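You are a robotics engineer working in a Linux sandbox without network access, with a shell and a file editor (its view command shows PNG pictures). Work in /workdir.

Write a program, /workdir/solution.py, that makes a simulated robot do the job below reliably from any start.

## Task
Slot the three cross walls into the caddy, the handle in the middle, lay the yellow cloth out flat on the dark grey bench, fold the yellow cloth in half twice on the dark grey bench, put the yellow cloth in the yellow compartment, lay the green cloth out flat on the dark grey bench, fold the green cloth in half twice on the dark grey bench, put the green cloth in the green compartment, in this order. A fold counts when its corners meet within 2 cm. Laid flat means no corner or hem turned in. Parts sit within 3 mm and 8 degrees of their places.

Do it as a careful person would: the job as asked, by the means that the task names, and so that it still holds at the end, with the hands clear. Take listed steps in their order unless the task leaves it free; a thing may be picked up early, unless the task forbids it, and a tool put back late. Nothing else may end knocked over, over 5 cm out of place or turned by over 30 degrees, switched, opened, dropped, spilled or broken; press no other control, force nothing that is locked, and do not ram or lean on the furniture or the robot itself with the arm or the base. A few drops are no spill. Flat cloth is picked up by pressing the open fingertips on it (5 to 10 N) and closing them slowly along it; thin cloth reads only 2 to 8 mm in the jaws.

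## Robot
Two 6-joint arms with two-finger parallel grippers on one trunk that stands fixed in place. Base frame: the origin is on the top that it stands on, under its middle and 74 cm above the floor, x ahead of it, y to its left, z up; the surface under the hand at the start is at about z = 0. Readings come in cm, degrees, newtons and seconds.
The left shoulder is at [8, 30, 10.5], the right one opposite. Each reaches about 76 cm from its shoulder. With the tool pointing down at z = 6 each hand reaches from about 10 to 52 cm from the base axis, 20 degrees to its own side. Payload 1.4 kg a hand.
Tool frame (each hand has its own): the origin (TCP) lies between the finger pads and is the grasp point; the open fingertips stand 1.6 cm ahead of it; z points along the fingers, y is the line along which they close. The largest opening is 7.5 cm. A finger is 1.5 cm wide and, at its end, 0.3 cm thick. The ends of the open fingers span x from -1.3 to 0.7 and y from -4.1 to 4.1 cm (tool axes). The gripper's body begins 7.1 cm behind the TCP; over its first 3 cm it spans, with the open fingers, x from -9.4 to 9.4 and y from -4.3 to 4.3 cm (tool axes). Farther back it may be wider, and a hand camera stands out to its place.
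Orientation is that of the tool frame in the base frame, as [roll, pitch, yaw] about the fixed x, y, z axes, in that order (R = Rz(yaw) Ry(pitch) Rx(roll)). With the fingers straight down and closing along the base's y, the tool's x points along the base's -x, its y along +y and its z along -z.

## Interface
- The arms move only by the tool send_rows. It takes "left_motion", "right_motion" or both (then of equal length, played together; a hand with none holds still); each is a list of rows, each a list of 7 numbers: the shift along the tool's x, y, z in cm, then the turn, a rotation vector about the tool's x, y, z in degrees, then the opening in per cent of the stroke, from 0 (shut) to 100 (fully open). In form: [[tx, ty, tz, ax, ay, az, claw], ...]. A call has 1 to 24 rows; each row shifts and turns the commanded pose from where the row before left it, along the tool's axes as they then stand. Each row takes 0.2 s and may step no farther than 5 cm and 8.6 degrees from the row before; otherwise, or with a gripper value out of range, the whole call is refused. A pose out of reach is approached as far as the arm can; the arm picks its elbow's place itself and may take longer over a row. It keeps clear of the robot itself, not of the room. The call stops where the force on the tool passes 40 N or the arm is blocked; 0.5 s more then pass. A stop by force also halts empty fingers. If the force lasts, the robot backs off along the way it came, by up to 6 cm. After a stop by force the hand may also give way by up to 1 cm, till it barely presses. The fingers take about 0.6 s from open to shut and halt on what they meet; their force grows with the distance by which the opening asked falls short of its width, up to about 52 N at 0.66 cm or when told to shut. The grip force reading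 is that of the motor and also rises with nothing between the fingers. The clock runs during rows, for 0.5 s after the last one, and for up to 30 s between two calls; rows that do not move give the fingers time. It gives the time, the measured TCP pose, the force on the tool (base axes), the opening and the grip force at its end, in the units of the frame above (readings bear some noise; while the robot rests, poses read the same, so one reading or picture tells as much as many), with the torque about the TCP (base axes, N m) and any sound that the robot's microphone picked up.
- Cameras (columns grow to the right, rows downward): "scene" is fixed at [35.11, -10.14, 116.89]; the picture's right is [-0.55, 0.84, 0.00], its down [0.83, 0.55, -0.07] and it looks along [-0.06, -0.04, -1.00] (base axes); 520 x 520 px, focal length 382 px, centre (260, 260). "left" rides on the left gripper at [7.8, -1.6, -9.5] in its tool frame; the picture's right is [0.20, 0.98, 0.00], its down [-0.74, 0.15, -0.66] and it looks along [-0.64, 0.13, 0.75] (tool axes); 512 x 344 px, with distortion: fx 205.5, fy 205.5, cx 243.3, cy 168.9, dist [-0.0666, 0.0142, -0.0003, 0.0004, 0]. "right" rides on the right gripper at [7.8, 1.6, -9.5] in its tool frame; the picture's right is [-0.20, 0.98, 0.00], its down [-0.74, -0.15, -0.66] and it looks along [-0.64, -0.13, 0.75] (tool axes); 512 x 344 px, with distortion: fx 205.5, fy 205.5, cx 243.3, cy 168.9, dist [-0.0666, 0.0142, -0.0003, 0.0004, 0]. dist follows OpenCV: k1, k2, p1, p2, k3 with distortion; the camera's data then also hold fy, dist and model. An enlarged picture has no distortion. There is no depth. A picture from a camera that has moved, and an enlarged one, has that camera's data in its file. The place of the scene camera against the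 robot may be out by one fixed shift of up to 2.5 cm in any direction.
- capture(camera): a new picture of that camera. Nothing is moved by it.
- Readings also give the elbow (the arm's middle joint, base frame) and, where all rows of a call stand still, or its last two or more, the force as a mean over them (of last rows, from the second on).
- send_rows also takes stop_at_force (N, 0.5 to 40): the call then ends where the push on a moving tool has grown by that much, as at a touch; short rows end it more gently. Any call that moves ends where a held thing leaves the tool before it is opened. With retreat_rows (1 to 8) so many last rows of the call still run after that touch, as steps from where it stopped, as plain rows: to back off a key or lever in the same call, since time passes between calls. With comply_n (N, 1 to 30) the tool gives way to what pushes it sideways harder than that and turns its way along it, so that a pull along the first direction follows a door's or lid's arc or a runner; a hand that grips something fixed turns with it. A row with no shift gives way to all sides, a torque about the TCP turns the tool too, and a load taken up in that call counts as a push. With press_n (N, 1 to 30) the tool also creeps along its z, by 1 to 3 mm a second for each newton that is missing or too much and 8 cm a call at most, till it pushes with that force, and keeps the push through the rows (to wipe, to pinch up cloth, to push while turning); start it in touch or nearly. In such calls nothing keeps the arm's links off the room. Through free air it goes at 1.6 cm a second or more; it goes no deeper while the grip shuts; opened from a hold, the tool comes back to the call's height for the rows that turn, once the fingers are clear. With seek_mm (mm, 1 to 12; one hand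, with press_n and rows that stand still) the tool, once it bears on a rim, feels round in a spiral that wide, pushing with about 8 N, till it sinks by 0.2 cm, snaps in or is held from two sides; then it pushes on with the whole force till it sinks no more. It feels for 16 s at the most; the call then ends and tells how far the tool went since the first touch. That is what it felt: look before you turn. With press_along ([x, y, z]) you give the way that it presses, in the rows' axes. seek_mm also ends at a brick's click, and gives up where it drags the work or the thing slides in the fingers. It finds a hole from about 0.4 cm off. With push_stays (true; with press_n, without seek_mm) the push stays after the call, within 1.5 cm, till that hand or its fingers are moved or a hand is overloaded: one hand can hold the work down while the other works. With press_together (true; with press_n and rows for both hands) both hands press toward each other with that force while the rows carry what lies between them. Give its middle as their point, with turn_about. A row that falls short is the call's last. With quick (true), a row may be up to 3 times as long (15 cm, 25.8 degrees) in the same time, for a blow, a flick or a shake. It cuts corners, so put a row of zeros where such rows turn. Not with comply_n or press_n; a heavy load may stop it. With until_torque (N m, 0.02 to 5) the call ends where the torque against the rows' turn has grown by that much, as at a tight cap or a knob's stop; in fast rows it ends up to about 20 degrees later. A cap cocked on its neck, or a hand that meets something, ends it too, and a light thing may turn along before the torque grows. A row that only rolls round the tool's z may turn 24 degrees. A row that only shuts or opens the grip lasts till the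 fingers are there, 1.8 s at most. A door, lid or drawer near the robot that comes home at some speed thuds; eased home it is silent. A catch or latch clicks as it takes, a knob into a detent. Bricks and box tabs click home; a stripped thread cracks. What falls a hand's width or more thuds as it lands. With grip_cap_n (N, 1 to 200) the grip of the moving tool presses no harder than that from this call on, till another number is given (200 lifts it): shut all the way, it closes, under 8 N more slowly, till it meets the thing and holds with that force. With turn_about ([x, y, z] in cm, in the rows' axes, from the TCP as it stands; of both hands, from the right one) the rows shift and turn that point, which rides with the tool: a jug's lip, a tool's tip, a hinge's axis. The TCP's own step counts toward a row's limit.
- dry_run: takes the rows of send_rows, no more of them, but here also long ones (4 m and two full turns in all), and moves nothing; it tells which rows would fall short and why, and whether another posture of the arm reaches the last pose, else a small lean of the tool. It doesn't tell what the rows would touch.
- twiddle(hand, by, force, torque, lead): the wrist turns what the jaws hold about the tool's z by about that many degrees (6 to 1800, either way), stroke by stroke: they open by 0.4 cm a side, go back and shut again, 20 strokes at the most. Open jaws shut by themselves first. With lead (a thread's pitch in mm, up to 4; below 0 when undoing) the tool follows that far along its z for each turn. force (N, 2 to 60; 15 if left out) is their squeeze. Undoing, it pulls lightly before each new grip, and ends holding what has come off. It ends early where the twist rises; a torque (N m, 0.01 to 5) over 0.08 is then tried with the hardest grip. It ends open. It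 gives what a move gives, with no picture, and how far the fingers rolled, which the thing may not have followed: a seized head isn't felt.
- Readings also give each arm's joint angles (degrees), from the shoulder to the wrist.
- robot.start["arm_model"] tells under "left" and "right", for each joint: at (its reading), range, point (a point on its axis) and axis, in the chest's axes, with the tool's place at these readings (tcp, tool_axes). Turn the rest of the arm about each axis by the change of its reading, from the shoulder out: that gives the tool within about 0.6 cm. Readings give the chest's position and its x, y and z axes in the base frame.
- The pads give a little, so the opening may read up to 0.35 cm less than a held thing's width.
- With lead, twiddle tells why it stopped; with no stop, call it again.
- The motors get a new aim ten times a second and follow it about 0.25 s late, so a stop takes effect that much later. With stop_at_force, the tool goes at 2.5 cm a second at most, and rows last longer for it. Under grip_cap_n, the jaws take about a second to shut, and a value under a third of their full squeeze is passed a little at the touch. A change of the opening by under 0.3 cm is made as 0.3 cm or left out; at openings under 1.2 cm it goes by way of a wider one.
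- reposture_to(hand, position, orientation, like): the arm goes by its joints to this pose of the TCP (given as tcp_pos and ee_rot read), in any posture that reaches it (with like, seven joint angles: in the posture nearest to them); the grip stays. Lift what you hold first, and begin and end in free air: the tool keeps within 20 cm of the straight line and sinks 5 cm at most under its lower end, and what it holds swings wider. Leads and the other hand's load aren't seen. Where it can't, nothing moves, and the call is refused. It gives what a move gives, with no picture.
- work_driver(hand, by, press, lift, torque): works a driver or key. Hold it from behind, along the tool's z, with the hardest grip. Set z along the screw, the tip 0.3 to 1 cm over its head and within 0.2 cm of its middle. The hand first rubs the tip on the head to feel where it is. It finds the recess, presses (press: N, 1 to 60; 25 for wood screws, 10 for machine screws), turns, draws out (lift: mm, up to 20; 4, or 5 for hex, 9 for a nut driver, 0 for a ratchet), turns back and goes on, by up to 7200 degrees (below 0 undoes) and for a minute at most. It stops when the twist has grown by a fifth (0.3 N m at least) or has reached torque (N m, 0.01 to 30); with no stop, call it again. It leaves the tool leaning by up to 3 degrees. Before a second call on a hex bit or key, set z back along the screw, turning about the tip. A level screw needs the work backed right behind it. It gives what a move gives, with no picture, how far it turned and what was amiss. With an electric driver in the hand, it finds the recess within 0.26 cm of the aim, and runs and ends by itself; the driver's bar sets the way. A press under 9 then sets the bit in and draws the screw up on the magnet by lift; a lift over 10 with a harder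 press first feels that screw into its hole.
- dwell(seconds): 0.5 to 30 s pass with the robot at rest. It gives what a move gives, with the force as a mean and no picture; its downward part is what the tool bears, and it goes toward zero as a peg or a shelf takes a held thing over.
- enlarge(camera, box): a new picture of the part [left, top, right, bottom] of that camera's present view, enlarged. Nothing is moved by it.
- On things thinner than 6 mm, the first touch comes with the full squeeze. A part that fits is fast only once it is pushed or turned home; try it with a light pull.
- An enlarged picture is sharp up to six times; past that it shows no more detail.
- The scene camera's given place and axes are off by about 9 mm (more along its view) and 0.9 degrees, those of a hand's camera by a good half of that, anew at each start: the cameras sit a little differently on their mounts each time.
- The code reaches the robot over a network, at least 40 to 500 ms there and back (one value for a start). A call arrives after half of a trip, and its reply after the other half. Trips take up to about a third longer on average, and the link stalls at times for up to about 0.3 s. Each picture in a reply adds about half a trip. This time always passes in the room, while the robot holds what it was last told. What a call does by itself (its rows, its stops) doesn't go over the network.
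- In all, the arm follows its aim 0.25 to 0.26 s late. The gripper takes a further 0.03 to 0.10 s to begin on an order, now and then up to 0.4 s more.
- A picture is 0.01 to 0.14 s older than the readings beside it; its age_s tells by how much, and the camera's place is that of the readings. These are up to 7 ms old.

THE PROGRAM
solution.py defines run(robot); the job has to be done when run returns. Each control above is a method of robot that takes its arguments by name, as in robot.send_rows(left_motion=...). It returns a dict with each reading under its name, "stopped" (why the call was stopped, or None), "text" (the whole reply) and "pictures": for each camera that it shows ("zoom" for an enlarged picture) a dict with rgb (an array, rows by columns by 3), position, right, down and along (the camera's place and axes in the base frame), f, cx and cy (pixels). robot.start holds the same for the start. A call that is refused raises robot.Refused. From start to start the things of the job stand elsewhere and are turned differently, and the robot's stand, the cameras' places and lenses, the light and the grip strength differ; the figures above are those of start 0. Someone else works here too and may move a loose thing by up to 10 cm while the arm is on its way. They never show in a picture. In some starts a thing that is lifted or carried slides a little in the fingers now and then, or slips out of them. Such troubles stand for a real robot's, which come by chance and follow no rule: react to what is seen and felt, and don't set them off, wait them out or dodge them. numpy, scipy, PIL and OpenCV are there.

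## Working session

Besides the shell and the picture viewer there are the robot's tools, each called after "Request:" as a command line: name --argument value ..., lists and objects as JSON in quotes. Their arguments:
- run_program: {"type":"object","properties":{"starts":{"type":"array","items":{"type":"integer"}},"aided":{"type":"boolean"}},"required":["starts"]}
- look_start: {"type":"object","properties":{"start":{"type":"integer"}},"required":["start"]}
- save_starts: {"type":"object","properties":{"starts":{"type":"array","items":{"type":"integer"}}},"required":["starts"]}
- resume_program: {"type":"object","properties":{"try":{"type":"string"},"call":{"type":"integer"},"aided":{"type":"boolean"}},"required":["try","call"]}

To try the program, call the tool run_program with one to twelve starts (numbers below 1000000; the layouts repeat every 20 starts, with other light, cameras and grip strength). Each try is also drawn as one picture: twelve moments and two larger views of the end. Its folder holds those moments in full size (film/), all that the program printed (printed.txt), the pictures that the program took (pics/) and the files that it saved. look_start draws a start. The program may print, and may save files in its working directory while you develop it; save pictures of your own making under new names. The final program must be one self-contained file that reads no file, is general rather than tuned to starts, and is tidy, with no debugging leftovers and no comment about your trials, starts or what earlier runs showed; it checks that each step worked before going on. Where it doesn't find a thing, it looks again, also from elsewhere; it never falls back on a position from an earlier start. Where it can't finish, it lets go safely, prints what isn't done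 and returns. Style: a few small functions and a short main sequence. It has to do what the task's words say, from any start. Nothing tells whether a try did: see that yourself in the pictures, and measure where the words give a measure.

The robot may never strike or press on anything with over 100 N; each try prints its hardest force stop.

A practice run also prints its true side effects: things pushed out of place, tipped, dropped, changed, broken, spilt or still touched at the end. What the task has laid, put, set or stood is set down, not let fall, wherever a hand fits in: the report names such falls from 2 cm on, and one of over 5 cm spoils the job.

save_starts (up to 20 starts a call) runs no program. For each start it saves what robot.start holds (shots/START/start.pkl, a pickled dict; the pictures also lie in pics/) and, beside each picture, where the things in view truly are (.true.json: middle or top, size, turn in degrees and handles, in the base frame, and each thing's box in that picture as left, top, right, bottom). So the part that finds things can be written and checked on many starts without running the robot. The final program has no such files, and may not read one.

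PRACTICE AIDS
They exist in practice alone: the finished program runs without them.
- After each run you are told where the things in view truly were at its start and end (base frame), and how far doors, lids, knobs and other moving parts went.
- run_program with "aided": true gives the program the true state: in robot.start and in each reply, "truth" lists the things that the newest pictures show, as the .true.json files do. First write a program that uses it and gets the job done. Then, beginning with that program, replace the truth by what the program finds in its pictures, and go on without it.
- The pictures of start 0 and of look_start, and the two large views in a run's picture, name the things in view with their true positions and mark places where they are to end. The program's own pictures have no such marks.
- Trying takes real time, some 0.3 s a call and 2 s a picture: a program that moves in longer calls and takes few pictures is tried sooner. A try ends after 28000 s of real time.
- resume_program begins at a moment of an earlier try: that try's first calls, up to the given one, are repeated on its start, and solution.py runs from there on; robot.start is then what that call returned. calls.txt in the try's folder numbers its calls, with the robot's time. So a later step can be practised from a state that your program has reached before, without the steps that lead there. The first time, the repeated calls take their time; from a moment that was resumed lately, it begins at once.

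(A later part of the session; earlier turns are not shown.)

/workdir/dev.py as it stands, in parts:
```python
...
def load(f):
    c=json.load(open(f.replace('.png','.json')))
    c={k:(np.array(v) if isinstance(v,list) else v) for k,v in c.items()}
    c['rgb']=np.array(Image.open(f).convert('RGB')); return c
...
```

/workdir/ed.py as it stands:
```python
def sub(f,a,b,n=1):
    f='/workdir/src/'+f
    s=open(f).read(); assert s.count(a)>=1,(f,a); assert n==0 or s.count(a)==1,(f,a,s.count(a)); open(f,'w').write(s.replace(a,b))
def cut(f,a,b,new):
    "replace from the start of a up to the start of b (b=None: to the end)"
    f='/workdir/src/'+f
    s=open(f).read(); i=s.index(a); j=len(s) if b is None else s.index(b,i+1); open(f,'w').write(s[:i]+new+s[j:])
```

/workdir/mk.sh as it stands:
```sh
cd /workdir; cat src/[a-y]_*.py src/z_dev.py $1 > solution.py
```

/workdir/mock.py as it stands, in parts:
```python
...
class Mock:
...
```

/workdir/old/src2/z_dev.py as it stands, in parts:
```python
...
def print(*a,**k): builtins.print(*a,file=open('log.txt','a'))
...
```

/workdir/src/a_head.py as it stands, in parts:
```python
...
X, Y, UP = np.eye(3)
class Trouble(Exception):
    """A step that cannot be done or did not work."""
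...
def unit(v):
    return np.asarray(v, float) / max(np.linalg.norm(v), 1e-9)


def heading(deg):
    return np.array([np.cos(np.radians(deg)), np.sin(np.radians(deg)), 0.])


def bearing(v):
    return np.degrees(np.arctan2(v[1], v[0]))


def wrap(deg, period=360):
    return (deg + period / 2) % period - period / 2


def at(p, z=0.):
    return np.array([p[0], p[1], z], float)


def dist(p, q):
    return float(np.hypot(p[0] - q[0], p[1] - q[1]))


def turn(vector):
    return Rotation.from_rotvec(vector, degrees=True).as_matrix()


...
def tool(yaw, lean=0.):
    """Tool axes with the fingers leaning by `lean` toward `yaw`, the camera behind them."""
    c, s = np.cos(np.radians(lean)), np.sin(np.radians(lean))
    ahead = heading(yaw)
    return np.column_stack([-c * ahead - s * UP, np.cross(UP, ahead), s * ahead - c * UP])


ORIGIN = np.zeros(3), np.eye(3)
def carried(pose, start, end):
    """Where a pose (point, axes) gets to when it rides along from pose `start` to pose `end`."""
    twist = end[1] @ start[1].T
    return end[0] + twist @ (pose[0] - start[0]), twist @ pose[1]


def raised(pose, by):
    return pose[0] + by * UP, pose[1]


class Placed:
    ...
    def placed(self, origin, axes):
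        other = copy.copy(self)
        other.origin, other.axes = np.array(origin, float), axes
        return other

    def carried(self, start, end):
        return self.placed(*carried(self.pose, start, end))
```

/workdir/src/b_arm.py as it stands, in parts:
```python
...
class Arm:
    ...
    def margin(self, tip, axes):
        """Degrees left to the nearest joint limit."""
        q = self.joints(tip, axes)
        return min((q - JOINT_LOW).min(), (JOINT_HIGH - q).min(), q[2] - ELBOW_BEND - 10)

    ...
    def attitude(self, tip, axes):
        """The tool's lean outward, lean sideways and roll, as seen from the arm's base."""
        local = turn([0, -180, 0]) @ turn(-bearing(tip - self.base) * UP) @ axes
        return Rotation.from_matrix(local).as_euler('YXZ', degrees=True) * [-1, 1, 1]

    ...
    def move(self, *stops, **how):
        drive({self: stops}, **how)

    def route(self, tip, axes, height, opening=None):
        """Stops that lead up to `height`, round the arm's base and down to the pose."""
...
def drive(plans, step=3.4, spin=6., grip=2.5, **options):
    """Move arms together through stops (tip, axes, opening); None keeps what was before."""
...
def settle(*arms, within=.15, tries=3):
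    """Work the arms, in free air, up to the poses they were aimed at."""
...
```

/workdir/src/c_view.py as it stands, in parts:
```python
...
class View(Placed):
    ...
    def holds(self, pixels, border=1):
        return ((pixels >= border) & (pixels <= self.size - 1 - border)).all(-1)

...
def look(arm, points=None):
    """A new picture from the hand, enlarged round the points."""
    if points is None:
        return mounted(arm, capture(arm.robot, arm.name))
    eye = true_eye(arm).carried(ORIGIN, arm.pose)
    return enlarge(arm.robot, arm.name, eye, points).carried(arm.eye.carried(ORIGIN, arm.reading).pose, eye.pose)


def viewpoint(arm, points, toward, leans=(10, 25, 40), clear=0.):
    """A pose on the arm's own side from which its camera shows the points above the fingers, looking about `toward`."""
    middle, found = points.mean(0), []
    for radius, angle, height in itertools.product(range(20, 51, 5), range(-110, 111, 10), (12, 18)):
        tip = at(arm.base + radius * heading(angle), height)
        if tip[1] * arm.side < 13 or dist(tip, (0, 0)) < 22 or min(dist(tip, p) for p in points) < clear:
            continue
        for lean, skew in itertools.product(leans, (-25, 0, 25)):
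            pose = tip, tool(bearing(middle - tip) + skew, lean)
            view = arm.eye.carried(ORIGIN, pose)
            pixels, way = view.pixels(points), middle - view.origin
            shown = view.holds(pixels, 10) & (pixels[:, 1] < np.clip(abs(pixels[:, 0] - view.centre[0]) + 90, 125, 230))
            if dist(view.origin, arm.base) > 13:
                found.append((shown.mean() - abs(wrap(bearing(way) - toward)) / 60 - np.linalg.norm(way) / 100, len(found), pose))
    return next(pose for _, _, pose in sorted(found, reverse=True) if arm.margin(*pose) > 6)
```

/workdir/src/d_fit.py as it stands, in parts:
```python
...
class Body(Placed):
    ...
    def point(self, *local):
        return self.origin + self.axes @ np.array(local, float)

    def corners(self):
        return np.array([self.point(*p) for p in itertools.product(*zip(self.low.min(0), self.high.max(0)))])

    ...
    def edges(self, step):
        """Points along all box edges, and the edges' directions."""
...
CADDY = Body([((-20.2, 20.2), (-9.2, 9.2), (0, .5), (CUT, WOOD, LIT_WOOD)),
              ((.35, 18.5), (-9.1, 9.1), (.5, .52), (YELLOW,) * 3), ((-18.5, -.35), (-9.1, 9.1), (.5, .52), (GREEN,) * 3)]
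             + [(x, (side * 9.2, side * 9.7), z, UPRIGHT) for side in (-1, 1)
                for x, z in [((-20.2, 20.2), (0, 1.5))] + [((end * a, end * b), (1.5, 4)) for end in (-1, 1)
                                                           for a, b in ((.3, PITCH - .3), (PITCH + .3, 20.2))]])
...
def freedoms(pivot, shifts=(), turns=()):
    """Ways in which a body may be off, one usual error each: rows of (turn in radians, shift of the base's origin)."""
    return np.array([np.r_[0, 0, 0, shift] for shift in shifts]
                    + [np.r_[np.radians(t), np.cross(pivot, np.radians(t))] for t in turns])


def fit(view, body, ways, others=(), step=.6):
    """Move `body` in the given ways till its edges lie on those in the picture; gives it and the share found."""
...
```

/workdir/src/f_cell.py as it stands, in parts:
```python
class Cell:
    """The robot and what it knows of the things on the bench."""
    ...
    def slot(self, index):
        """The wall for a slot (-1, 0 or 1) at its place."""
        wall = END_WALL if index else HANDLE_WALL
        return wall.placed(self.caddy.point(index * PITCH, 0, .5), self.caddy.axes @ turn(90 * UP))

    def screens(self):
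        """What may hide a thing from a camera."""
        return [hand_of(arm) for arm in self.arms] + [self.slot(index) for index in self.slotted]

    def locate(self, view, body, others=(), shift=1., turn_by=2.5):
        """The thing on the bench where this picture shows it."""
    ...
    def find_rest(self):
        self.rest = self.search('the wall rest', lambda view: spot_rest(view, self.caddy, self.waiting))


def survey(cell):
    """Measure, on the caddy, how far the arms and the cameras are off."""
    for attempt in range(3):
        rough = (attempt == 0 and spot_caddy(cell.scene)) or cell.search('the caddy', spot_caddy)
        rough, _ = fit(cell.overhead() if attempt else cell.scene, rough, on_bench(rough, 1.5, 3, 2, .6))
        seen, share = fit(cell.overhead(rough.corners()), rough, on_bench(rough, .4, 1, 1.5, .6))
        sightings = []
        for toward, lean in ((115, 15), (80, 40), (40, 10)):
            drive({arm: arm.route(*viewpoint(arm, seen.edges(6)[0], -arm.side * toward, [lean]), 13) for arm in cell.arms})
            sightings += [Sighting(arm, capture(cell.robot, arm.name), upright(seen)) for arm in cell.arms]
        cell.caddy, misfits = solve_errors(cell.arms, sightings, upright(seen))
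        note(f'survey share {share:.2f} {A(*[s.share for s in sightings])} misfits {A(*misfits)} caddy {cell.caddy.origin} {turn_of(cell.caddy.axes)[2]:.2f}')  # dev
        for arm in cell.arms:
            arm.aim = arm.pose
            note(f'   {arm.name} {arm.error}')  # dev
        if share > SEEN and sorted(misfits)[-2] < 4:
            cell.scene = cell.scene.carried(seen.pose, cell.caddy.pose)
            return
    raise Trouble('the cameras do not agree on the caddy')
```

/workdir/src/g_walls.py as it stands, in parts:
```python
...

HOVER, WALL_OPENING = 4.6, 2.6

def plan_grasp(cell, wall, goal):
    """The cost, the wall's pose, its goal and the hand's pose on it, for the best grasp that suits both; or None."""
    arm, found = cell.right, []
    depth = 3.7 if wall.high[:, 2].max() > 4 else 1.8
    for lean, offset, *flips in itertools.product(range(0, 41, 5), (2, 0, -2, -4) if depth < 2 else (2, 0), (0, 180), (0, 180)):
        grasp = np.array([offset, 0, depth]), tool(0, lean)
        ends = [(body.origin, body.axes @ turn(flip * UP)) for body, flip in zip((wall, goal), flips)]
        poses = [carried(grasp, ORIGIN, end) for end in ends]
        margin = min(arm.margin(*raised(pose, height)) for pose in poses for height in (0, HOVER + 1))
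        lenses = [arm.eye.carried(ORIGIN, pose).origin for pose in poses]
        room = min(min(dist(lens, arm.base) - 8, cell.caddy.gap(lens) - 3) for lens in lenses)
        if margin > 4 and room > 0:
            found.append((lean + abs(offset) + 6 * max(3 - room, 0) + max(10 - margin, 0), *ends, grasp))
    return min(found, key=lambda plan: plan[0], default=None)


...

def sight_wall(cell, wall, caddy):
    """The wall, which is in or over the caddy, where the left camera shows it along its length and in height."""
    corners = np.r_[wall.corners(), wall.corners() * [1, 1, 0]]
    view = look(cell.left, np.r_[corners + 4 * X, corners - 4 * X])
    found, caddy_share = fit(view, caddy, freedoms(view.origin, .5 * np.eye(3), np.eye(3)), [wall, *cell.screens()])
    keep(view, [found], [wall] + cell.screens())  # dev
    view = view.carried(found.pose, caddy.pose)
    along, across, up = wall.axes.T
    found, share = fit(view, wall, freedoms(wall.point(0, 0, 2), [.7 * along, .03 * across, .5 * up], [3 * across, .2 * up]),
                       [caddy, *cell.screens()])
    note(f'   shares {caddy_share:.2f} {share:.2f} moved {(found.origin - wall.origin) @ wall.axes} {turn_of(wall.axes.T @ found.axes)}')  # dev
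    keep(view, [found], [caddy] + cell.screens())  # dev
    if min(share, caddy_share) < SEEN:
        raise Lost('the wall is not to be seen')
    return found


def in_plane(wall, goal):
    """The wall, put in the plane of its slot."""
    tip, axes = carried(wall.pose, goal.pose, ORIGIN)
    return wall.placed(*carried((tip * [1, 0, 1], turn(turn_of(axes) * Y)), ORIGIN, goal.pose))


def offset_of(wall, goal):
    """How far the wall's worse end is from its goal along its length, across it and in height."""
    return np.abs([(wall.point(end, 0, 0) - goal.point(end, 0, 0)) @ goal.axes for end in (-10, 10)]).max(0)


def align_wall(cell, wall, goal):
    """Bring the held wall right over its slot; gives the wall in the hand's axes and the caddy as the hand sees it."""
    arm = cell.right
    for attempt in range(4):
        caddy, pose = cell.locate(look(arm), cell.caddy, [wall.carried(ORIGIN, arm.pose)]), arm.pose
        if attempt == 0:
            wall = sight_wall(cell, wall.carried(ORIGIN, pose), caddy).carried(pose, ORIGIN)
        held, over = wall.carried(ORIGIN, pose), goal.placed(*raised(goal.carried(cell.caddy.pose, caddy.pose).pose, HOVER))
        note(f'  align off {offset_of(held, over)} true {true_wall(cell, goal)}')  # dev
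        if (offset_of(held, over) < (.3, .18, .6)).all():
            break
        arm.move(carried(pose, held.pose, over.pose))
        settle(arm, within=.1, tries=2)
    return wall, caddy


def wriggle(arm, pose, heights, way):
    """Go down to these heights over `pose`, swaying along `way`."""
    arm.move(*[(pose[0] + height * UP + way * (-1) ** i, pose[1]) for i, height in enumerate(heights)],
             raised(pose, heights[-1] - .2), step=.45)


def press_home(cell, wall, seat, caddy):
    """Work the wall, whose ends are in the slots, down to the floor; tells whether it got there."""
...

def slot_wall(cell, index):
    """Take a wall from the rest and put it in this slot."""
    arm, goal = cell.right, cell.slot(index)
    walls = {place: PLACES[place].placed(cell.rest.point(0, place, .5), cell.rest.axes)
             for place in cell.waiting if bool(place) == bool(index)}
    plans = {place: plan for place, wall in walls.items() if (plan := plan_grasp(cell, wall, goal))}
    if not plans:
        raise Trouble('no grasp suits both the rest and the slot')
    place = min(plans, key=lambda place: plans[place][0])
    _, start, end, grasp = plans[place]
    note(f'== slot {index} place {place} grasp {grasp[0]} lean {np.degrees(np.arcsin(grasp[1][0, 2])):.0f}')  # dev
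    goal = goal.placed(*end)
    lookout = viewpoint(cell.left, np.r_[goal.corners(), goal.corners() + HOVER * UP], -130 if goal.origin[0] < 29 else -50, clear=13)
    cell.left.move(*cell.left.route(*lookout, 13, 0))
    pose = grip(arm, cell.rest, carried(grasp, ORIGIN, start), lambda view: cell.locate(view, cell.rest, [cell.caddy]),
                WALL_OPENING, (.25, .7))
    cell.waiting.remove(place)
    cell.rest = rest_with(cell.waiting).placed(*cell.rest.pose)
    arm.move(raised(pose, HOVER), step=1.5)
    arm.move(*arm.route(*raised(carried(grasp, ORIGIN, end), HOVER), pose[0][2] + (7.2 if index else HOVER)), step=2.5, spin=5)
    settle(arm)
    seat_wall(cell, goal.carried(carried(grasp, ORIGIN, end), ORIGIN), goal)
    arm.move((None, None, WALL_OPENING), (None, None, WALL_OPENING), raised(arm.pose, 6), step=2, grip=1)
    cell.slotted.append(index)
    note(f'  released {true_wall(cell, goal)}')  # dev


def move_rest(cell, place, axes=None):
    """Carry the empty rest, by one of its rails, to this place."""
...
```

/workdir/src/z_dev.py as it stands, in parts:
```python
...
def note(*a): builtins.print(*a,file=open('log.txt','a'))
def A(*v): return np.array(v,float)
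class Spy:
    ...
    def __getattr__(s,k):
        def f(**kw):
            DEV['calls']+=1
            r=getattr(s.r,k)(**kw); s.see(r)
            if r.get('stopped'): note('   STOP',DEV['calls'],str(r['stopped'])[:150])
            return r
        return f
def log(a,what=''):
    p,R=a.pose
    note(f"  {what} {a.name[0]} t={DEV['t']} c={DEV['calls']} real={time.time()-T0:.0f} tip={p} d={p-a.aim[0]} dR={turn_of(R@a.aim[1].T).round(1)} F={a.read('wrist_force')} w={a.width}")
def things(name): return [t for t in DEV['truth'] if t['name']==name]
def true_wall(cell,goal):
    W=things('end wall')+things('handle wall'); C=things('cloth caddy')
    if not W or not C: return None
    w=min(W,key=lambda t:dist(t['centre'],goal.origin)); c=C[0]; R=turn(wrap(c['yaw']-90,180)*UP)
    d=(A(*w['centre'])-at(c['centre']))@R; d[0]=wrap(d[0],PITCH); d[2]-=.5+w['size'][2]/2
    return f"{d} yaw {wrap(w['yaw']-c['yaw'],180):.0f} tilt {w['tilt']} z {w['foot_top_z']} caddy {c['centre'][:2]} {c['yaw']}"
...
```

View /workdir/v/m.png

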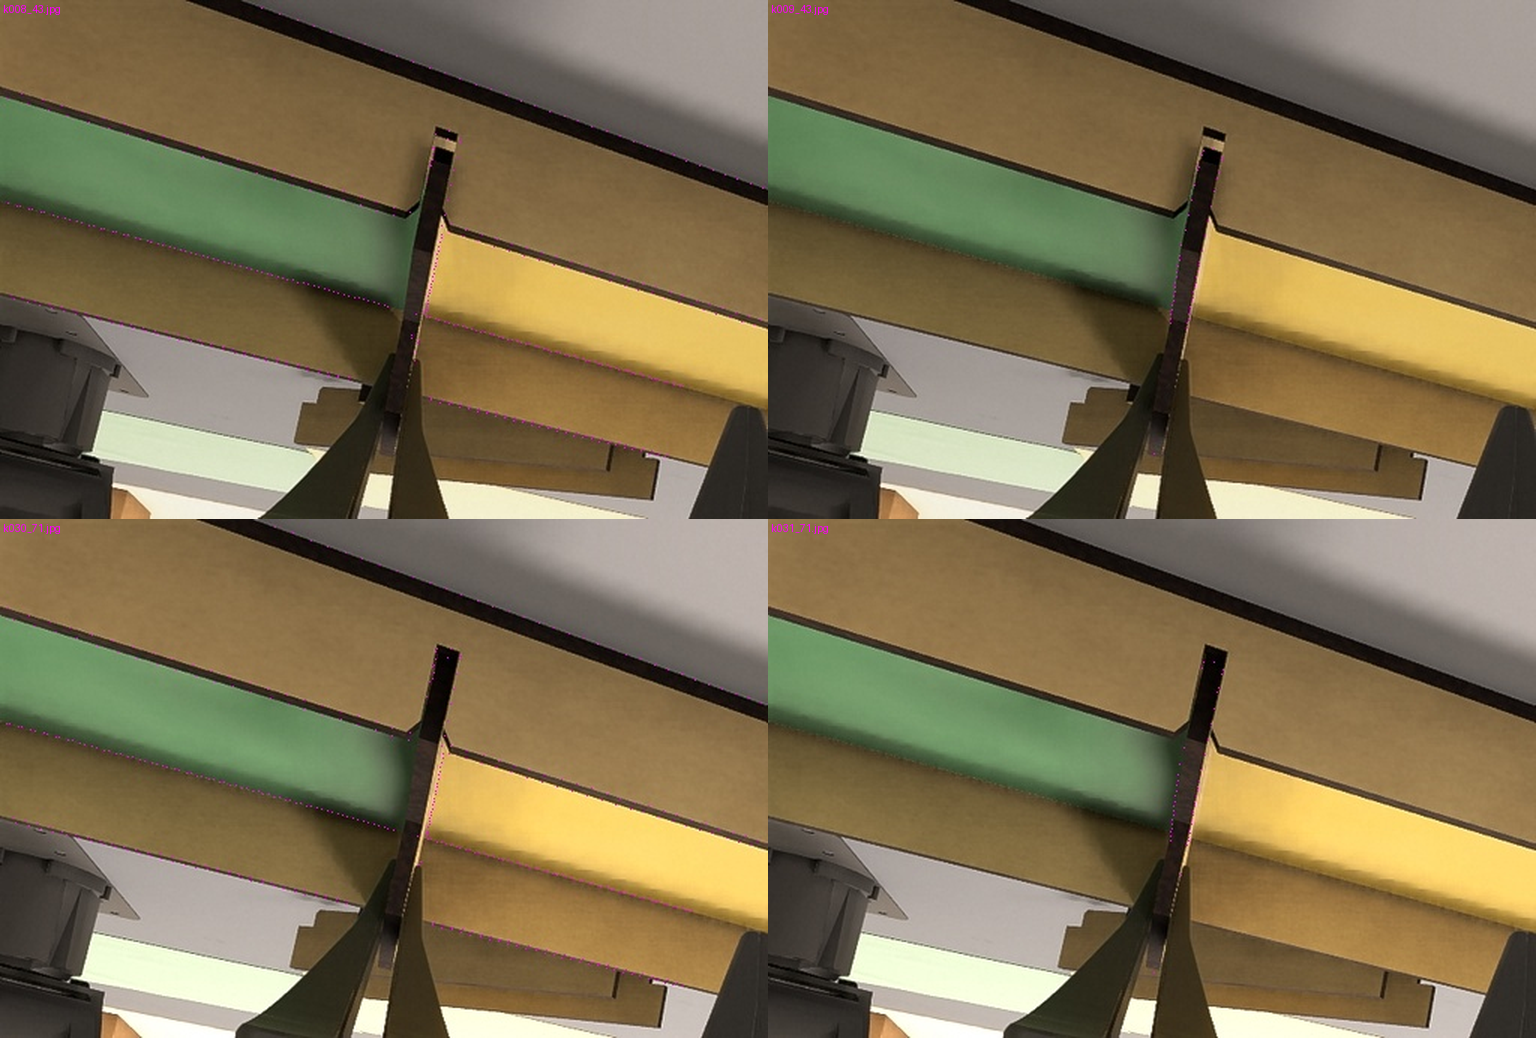

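```bash
cd /workdir; cat >> src/z_dev.py <<'E'
class _P(pickle.Pickler):
    def persistent_id(s,o):
        if isinstance(o,type) and globals().get(o.__name__) is o: return o.__name__
        if isinstance(o,Spy): return 'ROBOT'
def _new(c): return c.__new__(c)
class _P2(_P):
    def reducer_override(s,o):
        if not isinstance(o,type) and globals().get(type(o).__name__) is type(o): return (object.__new__,(type(o),),o.__dict__)
        return NotImplemented
def mark(cell,name,**extra):
    note(f"## {name} call {DEV['calls']+DEV.get('base',0)} t={DEV['t']}")
    with open(f'cp_{name}.pkl','wb') as f: _P2(f).dump((cell,extra,DEV['calls']+DEV.get('base',0),DEV.get('cad')))
def restore(robot,run,name):
    spy=Spy(robot)
    class U(pickle.Unpickler):
        def persistent_load(s,k): return spy if k=='ROBOT' else globals()[k]
    import glob
    cell,extra,DEV['base'],DEV['cad']=U(open(f'/workdir/runs/{run}/cp_{name}.pkl','rb')).load()
    return cell,extra
E
PYTHONPATH=. python3 - <<'E'
from ed import *
sub('z_dev.py',"""            return r
        return f""","""            if 'out of reach' in r.get('text',''): note('   TEXT',DEV['calls'],r['text'].split('\\n')[0][:600])
            return r
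        return f""")
cut('c_view.py','def viewpoint',None,'''def viewpoint(arm, points, merit, leans=(10, 25, 40), clear=0.):
    """A pose on the arm's own side from which its camera shows the points, along a line of sight of high `merit`."""
    middle, found = points.mean(0), []
    for radius, angle, height in itertools.product(range(20, 56, 5), range(-110, 111, 10), (12, 18)):
        tip = at(arm.base + radius * heading(angle), height)
        if tip[1] * arm.side < 11 or dist(tip, (0, 0)) < 22 or min(dist(tip, p) for p in points) < clear:
            continue
        for lean, skew in itertools.product(leans, (-40, -20, 0, 20, 40)):
            pose = tip, tool(bearing(middle - tip) + skew, lean)
            view = arm.eye.carried(ORIGIN, pose)
            pixels, way = view.pixels(points), middle - view.origin
            shown = view.holds(pixels, 10) & (pixels[:, 1] < np.clip(abs(pixels[:, 0] - view.centre[0]) + 90, 125, 230))
            if dist(view.origin, arm.base) > 13:
                found.append((shown.mean() + merit(unit(way)) - np.linalg.norm(way) / 100, len(found), pose))
    return next(pose for _, _, pose in sorted(found, reverse=True) if arm.margin(*pose) > 6)
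''')
sub('f_cell.py','''            drive({arm: arm.route(*viewpoint(arm, seen.edges(6)[0], -arm.side * toward, [lean]), 13) for arm in cell.arms})
''','''            drive({arm: arm.route(*viewpoint(arm, seen.edges(6)[0], lambda way: -abs(wrap(bearing(way) + arm.side * toward)) / 60,
                                             [lean]), 13) for arm in cell.arms})
''')
E
cat > t15.py <<'E'
from lib import *
import mock
np.set_printoptions(precision=2,suppress=True,linewidth=200)
cell=Cell(mock.Mock(0))
for cx in (26,31):
    cell.caddy=CADDY.placed([cx,5.5,0],np.eye(3))
    for i in (-1,0,1):
        goal=cell.slot(i); P=np.r_[goal.corners(), goal.corners() + 6 * UP]
        import time; t=time.time()
        pose=viewpoint(cell.left,P,lambda way:2*min(abs(way@goal.axes[:,1]),.7),clear=13)
        v=cell.left.eye.carried(ORIGIN,pose); way=P.mean(0)-v.origin; px=v.pixels(P)
        print(cx,i,pose[0],cell.left.attitude(*pose),'face %.2f dist %.0f'%(abs(unit(way)@goal.axes[:,1]),np.linalg.norm(way)),px.min(0),px.max(0),'%.1fs'%(time.time()-t))
E
python3 t15.py
```

```text
26 -1 [27.65 17.5  12.  ] [ 8.62 39.21 76.52] face 0.65 dist 36 [53.22 41.28] [172.83 163.12] 1.3s
26 0 [40.47 23.92 12.  ] [ 9.78 38.98 74.68] face 0.35 dist 35 [79.36 42.36] [155.77 174.32] 0.9s
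26 1 [27.65 17.5  18.  ] [ 34.5  -21.65 -28.22] face 0.85 dist 35 [64.4  31.37] [220.58 121.84] 0.6s
31 -1 [27.65 17.5  12.  ] [14.41 37.73 67.22] face 0.52 dist 32 [69.26 22.2 ] [177.8  161.73] 0.8s
31 0 [25.7  33.47 12.  ] [28.7  29.15 41.65] face 0.42 dist 40 [83.63 85.55] [167.57 169.05] 0.7s
31 1 [36.31 12.5  18.  ] [ 37.77 -14.29 -17.66] face 0.83 dist 32 [126.78  44.41] [277.05 122.34] 0.6s
```

```bash
cd /workdir; PYTHONPATH=. python3 - <<'E'
from ed import *
sub('c_view.py',"range(20, 56, 5)","range(20, 51, 5)")
E
cat > t15.py <<'E'
from lib import *
import mock
np.set_printoptions(precision=2,suppress=True,linewidth=200)
cell=Cell(mock.Mock(0)); arm=cell.left
for cx in (26,31):
    cell.caddy=CADDY.placed([cx,5.5,0],np.eye(3))
    goal=cell.slot(0); P=np.r_[goal.corners(), goal.corners() + 6 * UP]; middle=P.mean(0); found=[]
    for radius, angle, height in itertools.product(range(15, 61, 5), range(-110, 111, 10), (10,14,18,24)):
        tip = at(arm.base + radius * heading(angle), height)
        if tip[1] * arm.side < 8 or dist(tip, (0, 0)) < 20 or min(dist(tip, p) for p in P) < 11: continue
        for lean, skew in itertools.product((0,10,25,40,55), (-50,-35, -20, 0, 20, 35,50)):
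            pose = tip, tool(bearing(middle - tip) + skew, lean)
            view = arm.eye.carried(ORIGIN, pose)
            pixels, way = view.pixels(P), middle - view.origin
            shown = view.holds(pixels, 10) & (pixels[:, 1] < np.clip(abs(pixels[:, 0] - view.centre[0]) + 90, 125, 230))
            if dist(view.origin, arm.base) > 11 and shown.mean()>.7 and abs(unit(way)[0])>.45 and arm.margin(*pose)>6:
                found.append((round(abs(unit(way)[0]),2),shown.mean(),tuple(tip.round()),lean,skew,round(dist(view.origin,arm.base)),round(np.linalg.norm(way))))
    for f in sorted(found)[::-1][:12]: print(cx,*[A if not isinstance(A,tuple) else np.array(A) for A in f])
E
python3 t15.py
```

```text
26 0.59 0.875 [44. 16. 10.] 55 50 38 31
26 0.58 0.875 [44. 16. 10.] 40 50 38 31
26 0.58 0.75 [44. 16. 10.] 25 50 38 31
26 0.5 0.75 [45. 23. 10.] 10 50 37 35
26 0.49 0.875 [45. 23. 10.] 25 50 38 36
26 0.48 1.0 [45. 23. 10.] 40 50 38 36
26 0.48 0.875 [45. 23. 10.] 55 50 38 36
26 0.47 0.875 [16. 41. 10.] 25 50 15 46
26 0.46 1.0 [19. 38. 10.] 40 50 12 42
26 0.45 0.875 [17. 40. 10.] 25 50 13 44
31 0.98 0.875 [19.  8. 10.] 55 0 20 27
31 0.95 1.0 [19.  8. 14.] 55 0 20 28
31 0.95 0.875 [19. 15. 10.] 55 35 17 27
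31 0.95 0.75 [19.  8. 10.] 40 0 20 27
31 0.94 0.875 [16. 13. 14.] 55 20 18 30
31 0.93 0.875 [19.  8. 10.] 55 -20 16 27
31 0.92 0.875 [16. 13. 10.] 55 0 13 30
31 0.92 0.75 [19. 15. 14.] 55 35 17 28
31 0.91 0.875 [19.  8. 18.] 55 0 20 29
31 0.91 0.875 [19.  8. 14.] 55 -20 16 27
31 0.91 0.875 [19.  8. 14.] 40 0 20 28
31 0.9 0.875 [19. 15. 14.] 40 50 20 27
```

```bash
cd /workdir; PYTHONPATH=. python3 - <<'E'
from ed import *
sub('c_view.py',"(-40, -20, 0, 20, 40)","(-50, -25, 0, 25, 50)")
sub('c_view.py',"(12, 18)","(11, 18)")
sub('g_walls.py',"HOVER, WALL_OPENING = 4.6, 2.6","HOVER, CARRY, WALL_OPENING = 4.6, 10.5, 2.6")
sub('g_walls.py',"def sight_wall(cell, wall, caddy):","def sight_wall(cell, wall, caddy, doubt=1.):")
sub('g_walls.py','''    found, share = fit(view, wall, freedoms(wall.point(0, 0, 2), [.7 * along, .03 * across, .5 * up], [3 * across, .2 * up]),
                       [caddy, *cell.screens()])
''','''    ways = freedoms(cell.right.pose[0], [.6 * doubt * along, .03 * across, .4 * doubt * up], [2.5 * doubt * across, .2 * up])
    found, share = fit(view, wall, ways, [caddy, *cell.screens()])
''')
sub('g_walls.py','''    corners = np.r_[wall.corners(), wall.corners() * [1, 1, 0]]
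''','''    corners = np.r_[wall.corners() + doubt * UP, wall.corners() * [1, 1, 0]]
''')
cut('g_walls.py','def align_wall','def wriggle','''def align_wall(cell, wall, goal):
    """Bring the held wall right over its slot; gives the wall in the hand's axes and the caddy as the hand sees it."""
    arm = cell.right
    for attempt in range(5):
        caddy, pose = cell.locate(look(arm), cell.caddy, [wall.carried(ORIGIN, arm.pose)]), arm.pose
        if attempt < 2:
            wall = sight_wall(cell, wall.carried(ORIGIN, pose), caddy, 2.5 if attempt == 0 else 1).carried(pose, ORIGIN)
        held, over = wall.carried(ORIGIN, pose), goal.placed(*raised(goal.carried(cell.caddy.pose, caddy.pose).pose, HOVER))
        note(f'  align off {offset_of(held, over)} true {true_wall(cell, goal)}')  # dev
        if attempt and (offset_of(held, over) < (.25, .2, .6)).all():
            break
        arm.move(carried(pose, held.pose, over.pose), step=1.5, spin=3)
        settle(arm, within=.1, tries=2)
    return wall, caddy


''')
cut('g_walls.py','def wriggle','def slot_wall','''def press_home(cell, wall, seat, caddy, end):
    """Get the wall, whose ends are in the slots, down to the floor: dip one end, set it against the side, and level."""
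    arm = cell.right
    seen = sight_wall(cell, in_plane(wall.carried(ORIGIN, arm.pose), seat), caddy)
    note(f'  half off {offset_of(seen, seat)} {(seen.origin - seat.origin) @ seat.axes} true {true_wall(cell, seat)}')  # dev
    if offset_of(seen, seat)[2] > 2.3:
        return False
    wall = seen.carried(arm.pose, ORIGIN)
    arm.move(*[carried(ORIGIN, wall.pose, (seat.point(end * along, 0, up), seat.axes @ turn(end * dip * Y)))
               for along, up, dip in ((-.35, 1.4, 1), (-.35, 1, 4), (.45, 1, 4), (.6, 0, 0), (.3, -.4, 0))], step=.35, spin=1.2)
    log(arm, 'down')  # dev
    seen = sight_wall(cell, in_plane(wall.carried(ORIGIN, arm.pose), seat), caddy)
    note(f'  home off {offset_of(seen, seat)} {(seen.origin - seat.origin) @ seat.axes} true {true_wall(cell, seat)}')  # dev
    return offset_of(seen, seat)[2] < .45


def seat_wall(cell, wall, goal):
    """Lower the held wall (given in the hand's axes) into its slot, swaying it across the slot's mouth."""
    arm = cell.right
    for attempt in range(5):
        wall, caddy = align_wall(cell, wall, goal)
        seat = goal.carried(cell.caddy.pose, caddy.pose)
        tip, axes = carried(ORIGIN, wall.pose, seat.pose)
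        sway = (.2 + .05 * attempt) * seat.axes[:, 1]
        arm.move(*[(tip + height * UP + sway * (-1) ** i, axes) for i, height in enumerate(np.linspace(3.4, 1.6, 6))],
                 (tip + 1.4 * UP,), step=.45)
        log(arm, 'half down')  # dev
        if arm.pose[0][2] < tip[2] + 2.2 and press_home(cell, wall, seat, caddy, (-1) ** (attempt + len(cell.slotted))):
            return
        arm.move((tip + 2 * UP, axes), (tip + (HOVER + 1.5) * UP,), step=1)
    raise Trouble('a wall does not go down in its slot')


''')
sub('g_walls.py','''    lookout = viewpoint(cell.left, np.r_[goal.corners(), goal.corners() + HOVER * UP], -130 if goal.origin[0] < 29 else -50, clear=13)
''','''    lookout = viewpoint(cell.left, np.r_[goal.corners(), goal.corners() + 7 * UP],
                        lambda way: 2 * min(abs(way @ goal.axes[:, 1]), .7), clear=13)
''')
sub('g_walls.py','''    arm.move(*arm.route(*raised(carried(grasp, ORIGIN, end), HOVER), pose[0][2] + (7.2 if index else HOVER)), step=2.5, spin=5)
    settle(arm)
''','''    arm.move(*arm.route(*raised(carried(grasp, ORIGIN, end), HOVER + 3), grasp[0][2] + CARRY), step=2.5, spin=5)
''')
sub('g_walls.py',"for height in (0, HOVER + 1))","for height in (0, HOVER + 3))")
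E
cat > e9.py <<'E'
def run(robot):
    cell=Cell(Spy(robot))
    try:
        survey(cell); cell.find_rest()
        note('rest',cell.rest.origin,things('wall rest')[0]['centre'],things('cloth caddy')[0]['centre'])
        for index in (0,1,-1): mark(cell,f'wall{index}'); slot_wall(cell,index)
        home=cell.rest.pose; mark(cell,'rest')
        move_rest(cell,A(6,-13.5,0)); note(things('wall rest'))
        mark(cell,'cloth')
        log(cell.right,'end')
    except Exception: note(traceback.format_exc())
E
bash mk.sh e9.py; python3 mock.py 0 700; cat t11.py
```

```text
  0.2] F=[ 0.6  0.  -0.6] w=0.4
   shares 0.50 0.50 moved [0. 0. 0.] [0. 0. 0.]
  half off [0.6  0.   2.13] [ 0.6  -0.    1.88] true [ -2.1  -17.7    0.05] yaw 75 tilt 0 z [0.5, 4.0] caddy [31.0, 5.5] 90.0
  down r t=178.0 c=157 real=9 tip=[30.38  5.92  4.62] d=[0.18 0.13 0.82] dR=[ 2.  -0.4  0.7] F=[ 0.6  0.  -0.6] w=0.4
   shares 0.50 0.50 moved [0. 0. 0.] [0. 0. 0.]
  home off [0.56 0.   0.76] [ 0.55 -0.    0.42] true [ -2.1  -17.7    0.05] yaw 75 tilt 0 z [0.5, 4.0] caddy [31.0, 5.5] 90.0
Traceback (most recent call last):
  File "<string>", line 1201, in run
  File "<string>", line 919, in slot_wall
  File "<string>", line 895, in seat_wall
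Trouble: a wall does not go down in its slot


from lib import *
import mock,time
for n in (0,2):
    rb=mock.Mock(n); arms=[Arm(rb,'left'),Arm(rb,'right')]; S=[]
    cad=CADDY.placed(at([t for t in truth(n) if t['name']=='cloth caddy'][0]['centre']),np.eye(3))
    for R in arms:
        R.eye=loadv(f'runs/014_start{n}/pics/000_{R.name}.png').carried(R.reading,ORIGIN)
        for f in sorted(glob.glob(f'runs/014_start{n}/pics/*_{R.name}.png'))[1:4]:
            v=loadv(f); p,a=reading_of(R,v); R.reply={**R.reply,R.name+'_tcp_pos':p-TIP*a[:,2],R.name+'_ee_rot':Rotation.from_matrix(a).as_euler('xyz',degrees=True)}
            S.append(Sighting(R,v,cad))
    t=time.time(); c,m=solve_errors(arms,S,cad); print(n,c.origin-cad.origin,turn_of(c.axes)[2].round(2),np.array(m),time.time()-t)
    for a in arms: print('    ',a.error)
    if n in (0,2):
        pts=cad.edges(6)[0]
        for a in arms:
            for tw,le in ((115,15),(80,40),(40,10)):
                t=time.time(); p=viewpoint(a,pts,-a.side*tw,[le]); print('   ',a.name,tw,p[0],a.attitude(*p),a.joints(*p),round(time.time()-t,1))
        for i in (-1,0,1):
            g=END_WALL.placed(cad.point(i*PITCH,0,.5),turn(90*UP)); P=np.r_[g.corners(),g.corners()+4.6*UP,[g.origin]]
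            p=viewpoint(arms[0],P,-130 if g.origin[0]<29 else -50,clear=13); v=arms[0].eye.carried(ORIGIN,p); print('   slot',i,p[0],arms[0].attitude(*p),v.origin,v.pixels(P).min(0),v.pixels(P).max(0))
```

Request:
run_program --starts '[0,2,5,8]' --aided true

```text
start 0: the program ran to its end; ended at 89 s after 54 calls; force stops 0; side effects: none; picture: runs/021_start0/film.png
truly, at the start (base frame, cm): end wall middle [27.3, -18.4, 2.3], turned 165.0 degrees; handle wall middle [28.1, -15.3, 3.6], turned 165.0 degrees; end wall middle [28.9, -12.2, 2.3], turned 165.0 degrees; yellow cloth middle [43.2, -65.6, 0.0], its own corners [[59.5, -76.8, -2.7], [54.6, -49.3, 0.1], [26.7, -54.8, 0.1], [32.8, -82.3, 0.3]], 100% lying open; dark grey bench top [18.5, -29.0, 0.0], turned 90.0 degrees; yellow compartment top [40.4, 5.5, 0.5], turned 90.0 degrees; green cloth middle [15.8, -65.2, 0.1], its own corners [[25.3, -83.5, 0.1], [33.9, -56.8, 0.1], [7.1, -47.6, 0.1], [-1.6, -74.4, 0.1]], 100% lying open; green compartment top [21.6, 5.5, 0.5], turned 90.0 degrees; wall rest middle [28.1, -15.3, 0.8], turned 75.0 degrees; cloth caddy middle [31.0, 5.5, 2.0], turned 90.0 degrees
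truly, at the end (base frame, cm): end wall middle [27.4, -18.1, 2.3], turned 165.0 degrees; handle wall middle [31.0, 5.4, 3.6], turned -90.0 degrees; end wall middle [29.1, -11.8, 2.3], turned 165.0 degrees; yellow cloth middle [43.2, -65.6, 0.0], its own corners [[59.5, -76.8, -2.7], [54.6, -49.3, 0.1], [26.7, -54.8, 0.1], [32.8, -82.3, 0.3]], 100% lying open; dark grey bench top [18.5, -29.0, 0.0], turned 90.0 degrees; yellow compartment top [40.4, 5.5, 0.5], turned 90.0 degrees; green cloth middle [15.8, -65.2, 0.1], its own corners [[25.3, -83.5, 0.1], [33.9, -56.8, 0.1], [7.1, -47.6, 0.1], [-1.6, -74.4, 0.1]], 100% lying open; green compartment top [21.6, 5.5, 0.5], turned 90.0 degrees; cloth caddy middle [31.0, 5.5, 2.0], turned 90.0 degrees; wall rest middle [28.2, -15.0, 0.8], turned 75.0 degrees; wipes carton middle [-8.0, 24.0, 5.5], turned 86.0 degrees

start 2: the program ran to its end; ended at 200 s after 126 calls; force stops 0; side effects: caddy rest is still touched; picture: runs/021_start2/film.png
truly, at the start (base frame, cm): end wall middle [29.9, -26.4, 2.3], turned 157.0 degrees; handle wall middle [31.1, -23.4, 3.6], turned 157.0 degrees; end wall middle [32.3, -20.5, 2.3], turned 157.0 degrees; yellow cloth middle [36.7, -59.3, 0.1], its own corners [[49.9, -75.1, 0.1], [52.5, -47.1, 0.1], [24.3, -44.0, 0.1], [21.7, -72.0, 0.3]], 100% lying open; dark grey bench top [13.5, -29.0, 0.0], turned 90.0 degrees; yellow compartment top [35.4, 5.5, 0.5], turned 90.0 degrees; green cloth middle [6.9, -61.0, 0.0], its own corners [[19.7, -77.2, 0.1], [23.0, -49.2, 0.1], [-5.1, -45.4, 0.1], [-8.4, -73.4, 0.1]], 100% lying open; green compartment top [16.6, 5.5, 0.5], turned 90.0 degrees; wall rest middle [31.1, -23.4, 0.8], turned 67.0 degrees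; cloth caddy middle [26.0, 5.5, 2.0], turned 90.0 degrees
truly, at the end (base frame, cm): end wall middle [44.8, 5.3, 2.3], turned -90.0 degrees; handle wall middle [26.0, 5.4, 3.6], turned -90.0 degrees; end wall middle [7.2, 5.6, 2.3], turned -90.0 degrees; yellow cloth middle [36.7, -59.3, 0.1], its own corners [[49.9, -75.1, 0.1], [52.5, -47.1, 0.1], [24.3, -44.0, 0.1], [21.7, -72.0, 0.3]], 100% lying open; dark grey bench top [13.5, -29.0, 0.0], turned 90.0 degrees; yellow compartment top [35.4, 5.4, 0.5], turned 90.0 degrees; green cloth middle [6.9, -61.0, 0.0], its own corners [[19.7, -77.2, 0.1], [23.0, -49.2, 0.1], [-5.1, -45.4, 0.1], [-8.4, -73.4, 0.1]], 100% lying open; green compartment top [16.6, 5.4, 0.5], turned 90.0 degrees; wall rest middle [6.4, -13.4, 0.9], turned 60.0 degrees; cloth caddy middle [26.0, 5.4, 2.0], turned 90.0 degrees; wipes carton middle [-13.0, 24.0, 5.5], turned 86.0 degrees

start 5: the program ran to its end; ended at 172 s after 102 calls; force stops 0; side effects: caddy rest is still touched; picture: runs/021_start5/film.png
truly, at the start (base frame, cm): end wall middle [32.7, -21.4, 2.3], turned -143.0 degrees; handle wall middle [30.7, -18.9, 3.6], turned -143.0 degrees; end wall middle [28.8, -16.3, 2.3], turned -143.0 degrees; yellow cloth middle [34.2, -58.8, 0.0], its own corners [[49.8, -72.3, 0.1], [47.8, -44.3, 0.1], [19.5, -45.8, 0.1], [21.5, -73.8, 0.1]], 100% lying open; dark grey bench top [13.5, -29.0, 0.0], turned 90.0 degrees; yellow compartment top [35.4, 5.5, 0.5], turned 90.0 degrees; green cloth middle [7.6, -63.2, 0.1], its own corners [[24.2, -75.3, 0.1], [19.9, -47.5, 0.2], [-8.2, -51.5, 0.1], [-3.8, -79.3, 0.1]], 100% lying open; green compartment top [16.6, 5.5, 0.5], turned 90.0 degrees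; wall rest middle [30.7, -18.9, 0.8], turned 127.0 degrees; cloth caddy middle [26.0, 5.5, 2.0], turned 90.0 degrees
truly, at the end (base frame, cm): end wall middle [44.9, 5.3, 2.3], turned -90.0 degrees; handle wall middle [26.1, 5.3, 3.6], turned -90.0 degrees; end wall middle [7.2, 5.5, 2.3], turned -90.0 degrees; yellow cloth middle [34.2, -58.8, 0.0], its own corners [[49.8, -72.3, 0.1], [47.8, -44.3, 0.1], [19.5, -45.8, 0.1], [21.5, -73.8, 0.1]], 100% lying open; dark grey bench top [13.5, -29.0, 0.0], turned 90.0 degrees; yellow compartment top [35.4, 5.4, 0.5], turned 90.0 degrees; green cloth middle [7.6, -63.2, 0.1], its own corners [[24.2, -75.3, 0.1], [19.9, -47.5, 0.2], [-8.2, -51.5, 0.1], [-3.8, -79.3, 0.1]], 100% lying open; green compartment top [16.6, 5.4, 0.5], turned 90.0 degrees; wall rest middle [7.9, -13.6, 1.8], turned 133.0 degrees; cloth caddy middle [26.0, 5.4, 2.0], turned 90.0 degrees; wipes carton middle [-13.0, 24.0, 5.5], turned 86.0 degrees

start 8: the program ran to its end; ended at 81 s after 41 calls; force stops 0; side effects: none; picture: runs/021_start8/film.png
truly, at the start (base frame, cm): end wall middle [22.8, -17.9, 2.3], turned -157.0 degrees; handle wall middle [21.5, -15.0, 3.6], turned -157.0 degrees; end wall middle [20.3, -12.0, 2.3], turned -157.0 degrees; yellow cloth middle [38.1, -58.9, 0.0], its own corners [[50.6, -75.3, 0.1], [53.5, -47.5, -2.2], [26.4, -43.1, 0.1], [22.6, -71.0, 0.1]], 100% lying open; dark grey bench top [13.5, -29.0, 0.0], turned 90.0 degrees; yellow compartment top [35.4, 5.5, 0.5], turned 90.0 degrees; green cloth middle [11.3, -68.4, 0.1], its own corners [[24.4, -84.3, 0.1], [27.2, -56.3, 0.1], [-1.0, -53.1, 0.1], [-3.7, -81.1, 0.1]], 100% lying open; green compartment top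 [16.6, 5.5, 0.5], turned 90.0 degrees; wall rest middle [21.5, -15.0, 0.8], turned 113.0 degrees; cloth caddy middle [26.0, 5.5, 2.0], turned 90.0 degrees
truly, at the end (base frame, cm): end wall middle [22.8, -17.9, 2.3], turned -157.0 degrees; handle wall middle [26.0, 5.6, 3.6], turned -90.0 degrees; end wall middle [20.3, -12.0, 2.3], turned -157.0 degrees; yellow cloth middle [38.1, -58.9, 0.0], its own corners [[50.6, -75.3, 0.1], [53.5, -47.5, -2.2], [26.4, -43.1, 0.1], [22.6, -71.0, 0.1]], 100% lying open; dark grey bench top [13.5, -29.0, 0.0], turned 90.0 degrees; yellow compartment top [35.4, 5.5, 0.5], turned 90.0 degrees; green cloth middle [11.3, -68.4, 0.1], its own corners [[24.4, -84.3, 0.1], [27.2, -56.3, 0.1], [-1.0, -53.1, 0.1], [-3.7, -81.1, 0.1]], 100% lying open; green compartment top [16.6, 5.5, 0.5], turned 90.0 degrees; cloth caddy middle [26.0, 5.5, 2.0], turned 90.0 degrees; wall rest middle [21.5, -15.0, 0.8], turned 113.0 degrees; wipes carton middle [-13.0, 24.0, 5.5], turned 86.0 degrees
```

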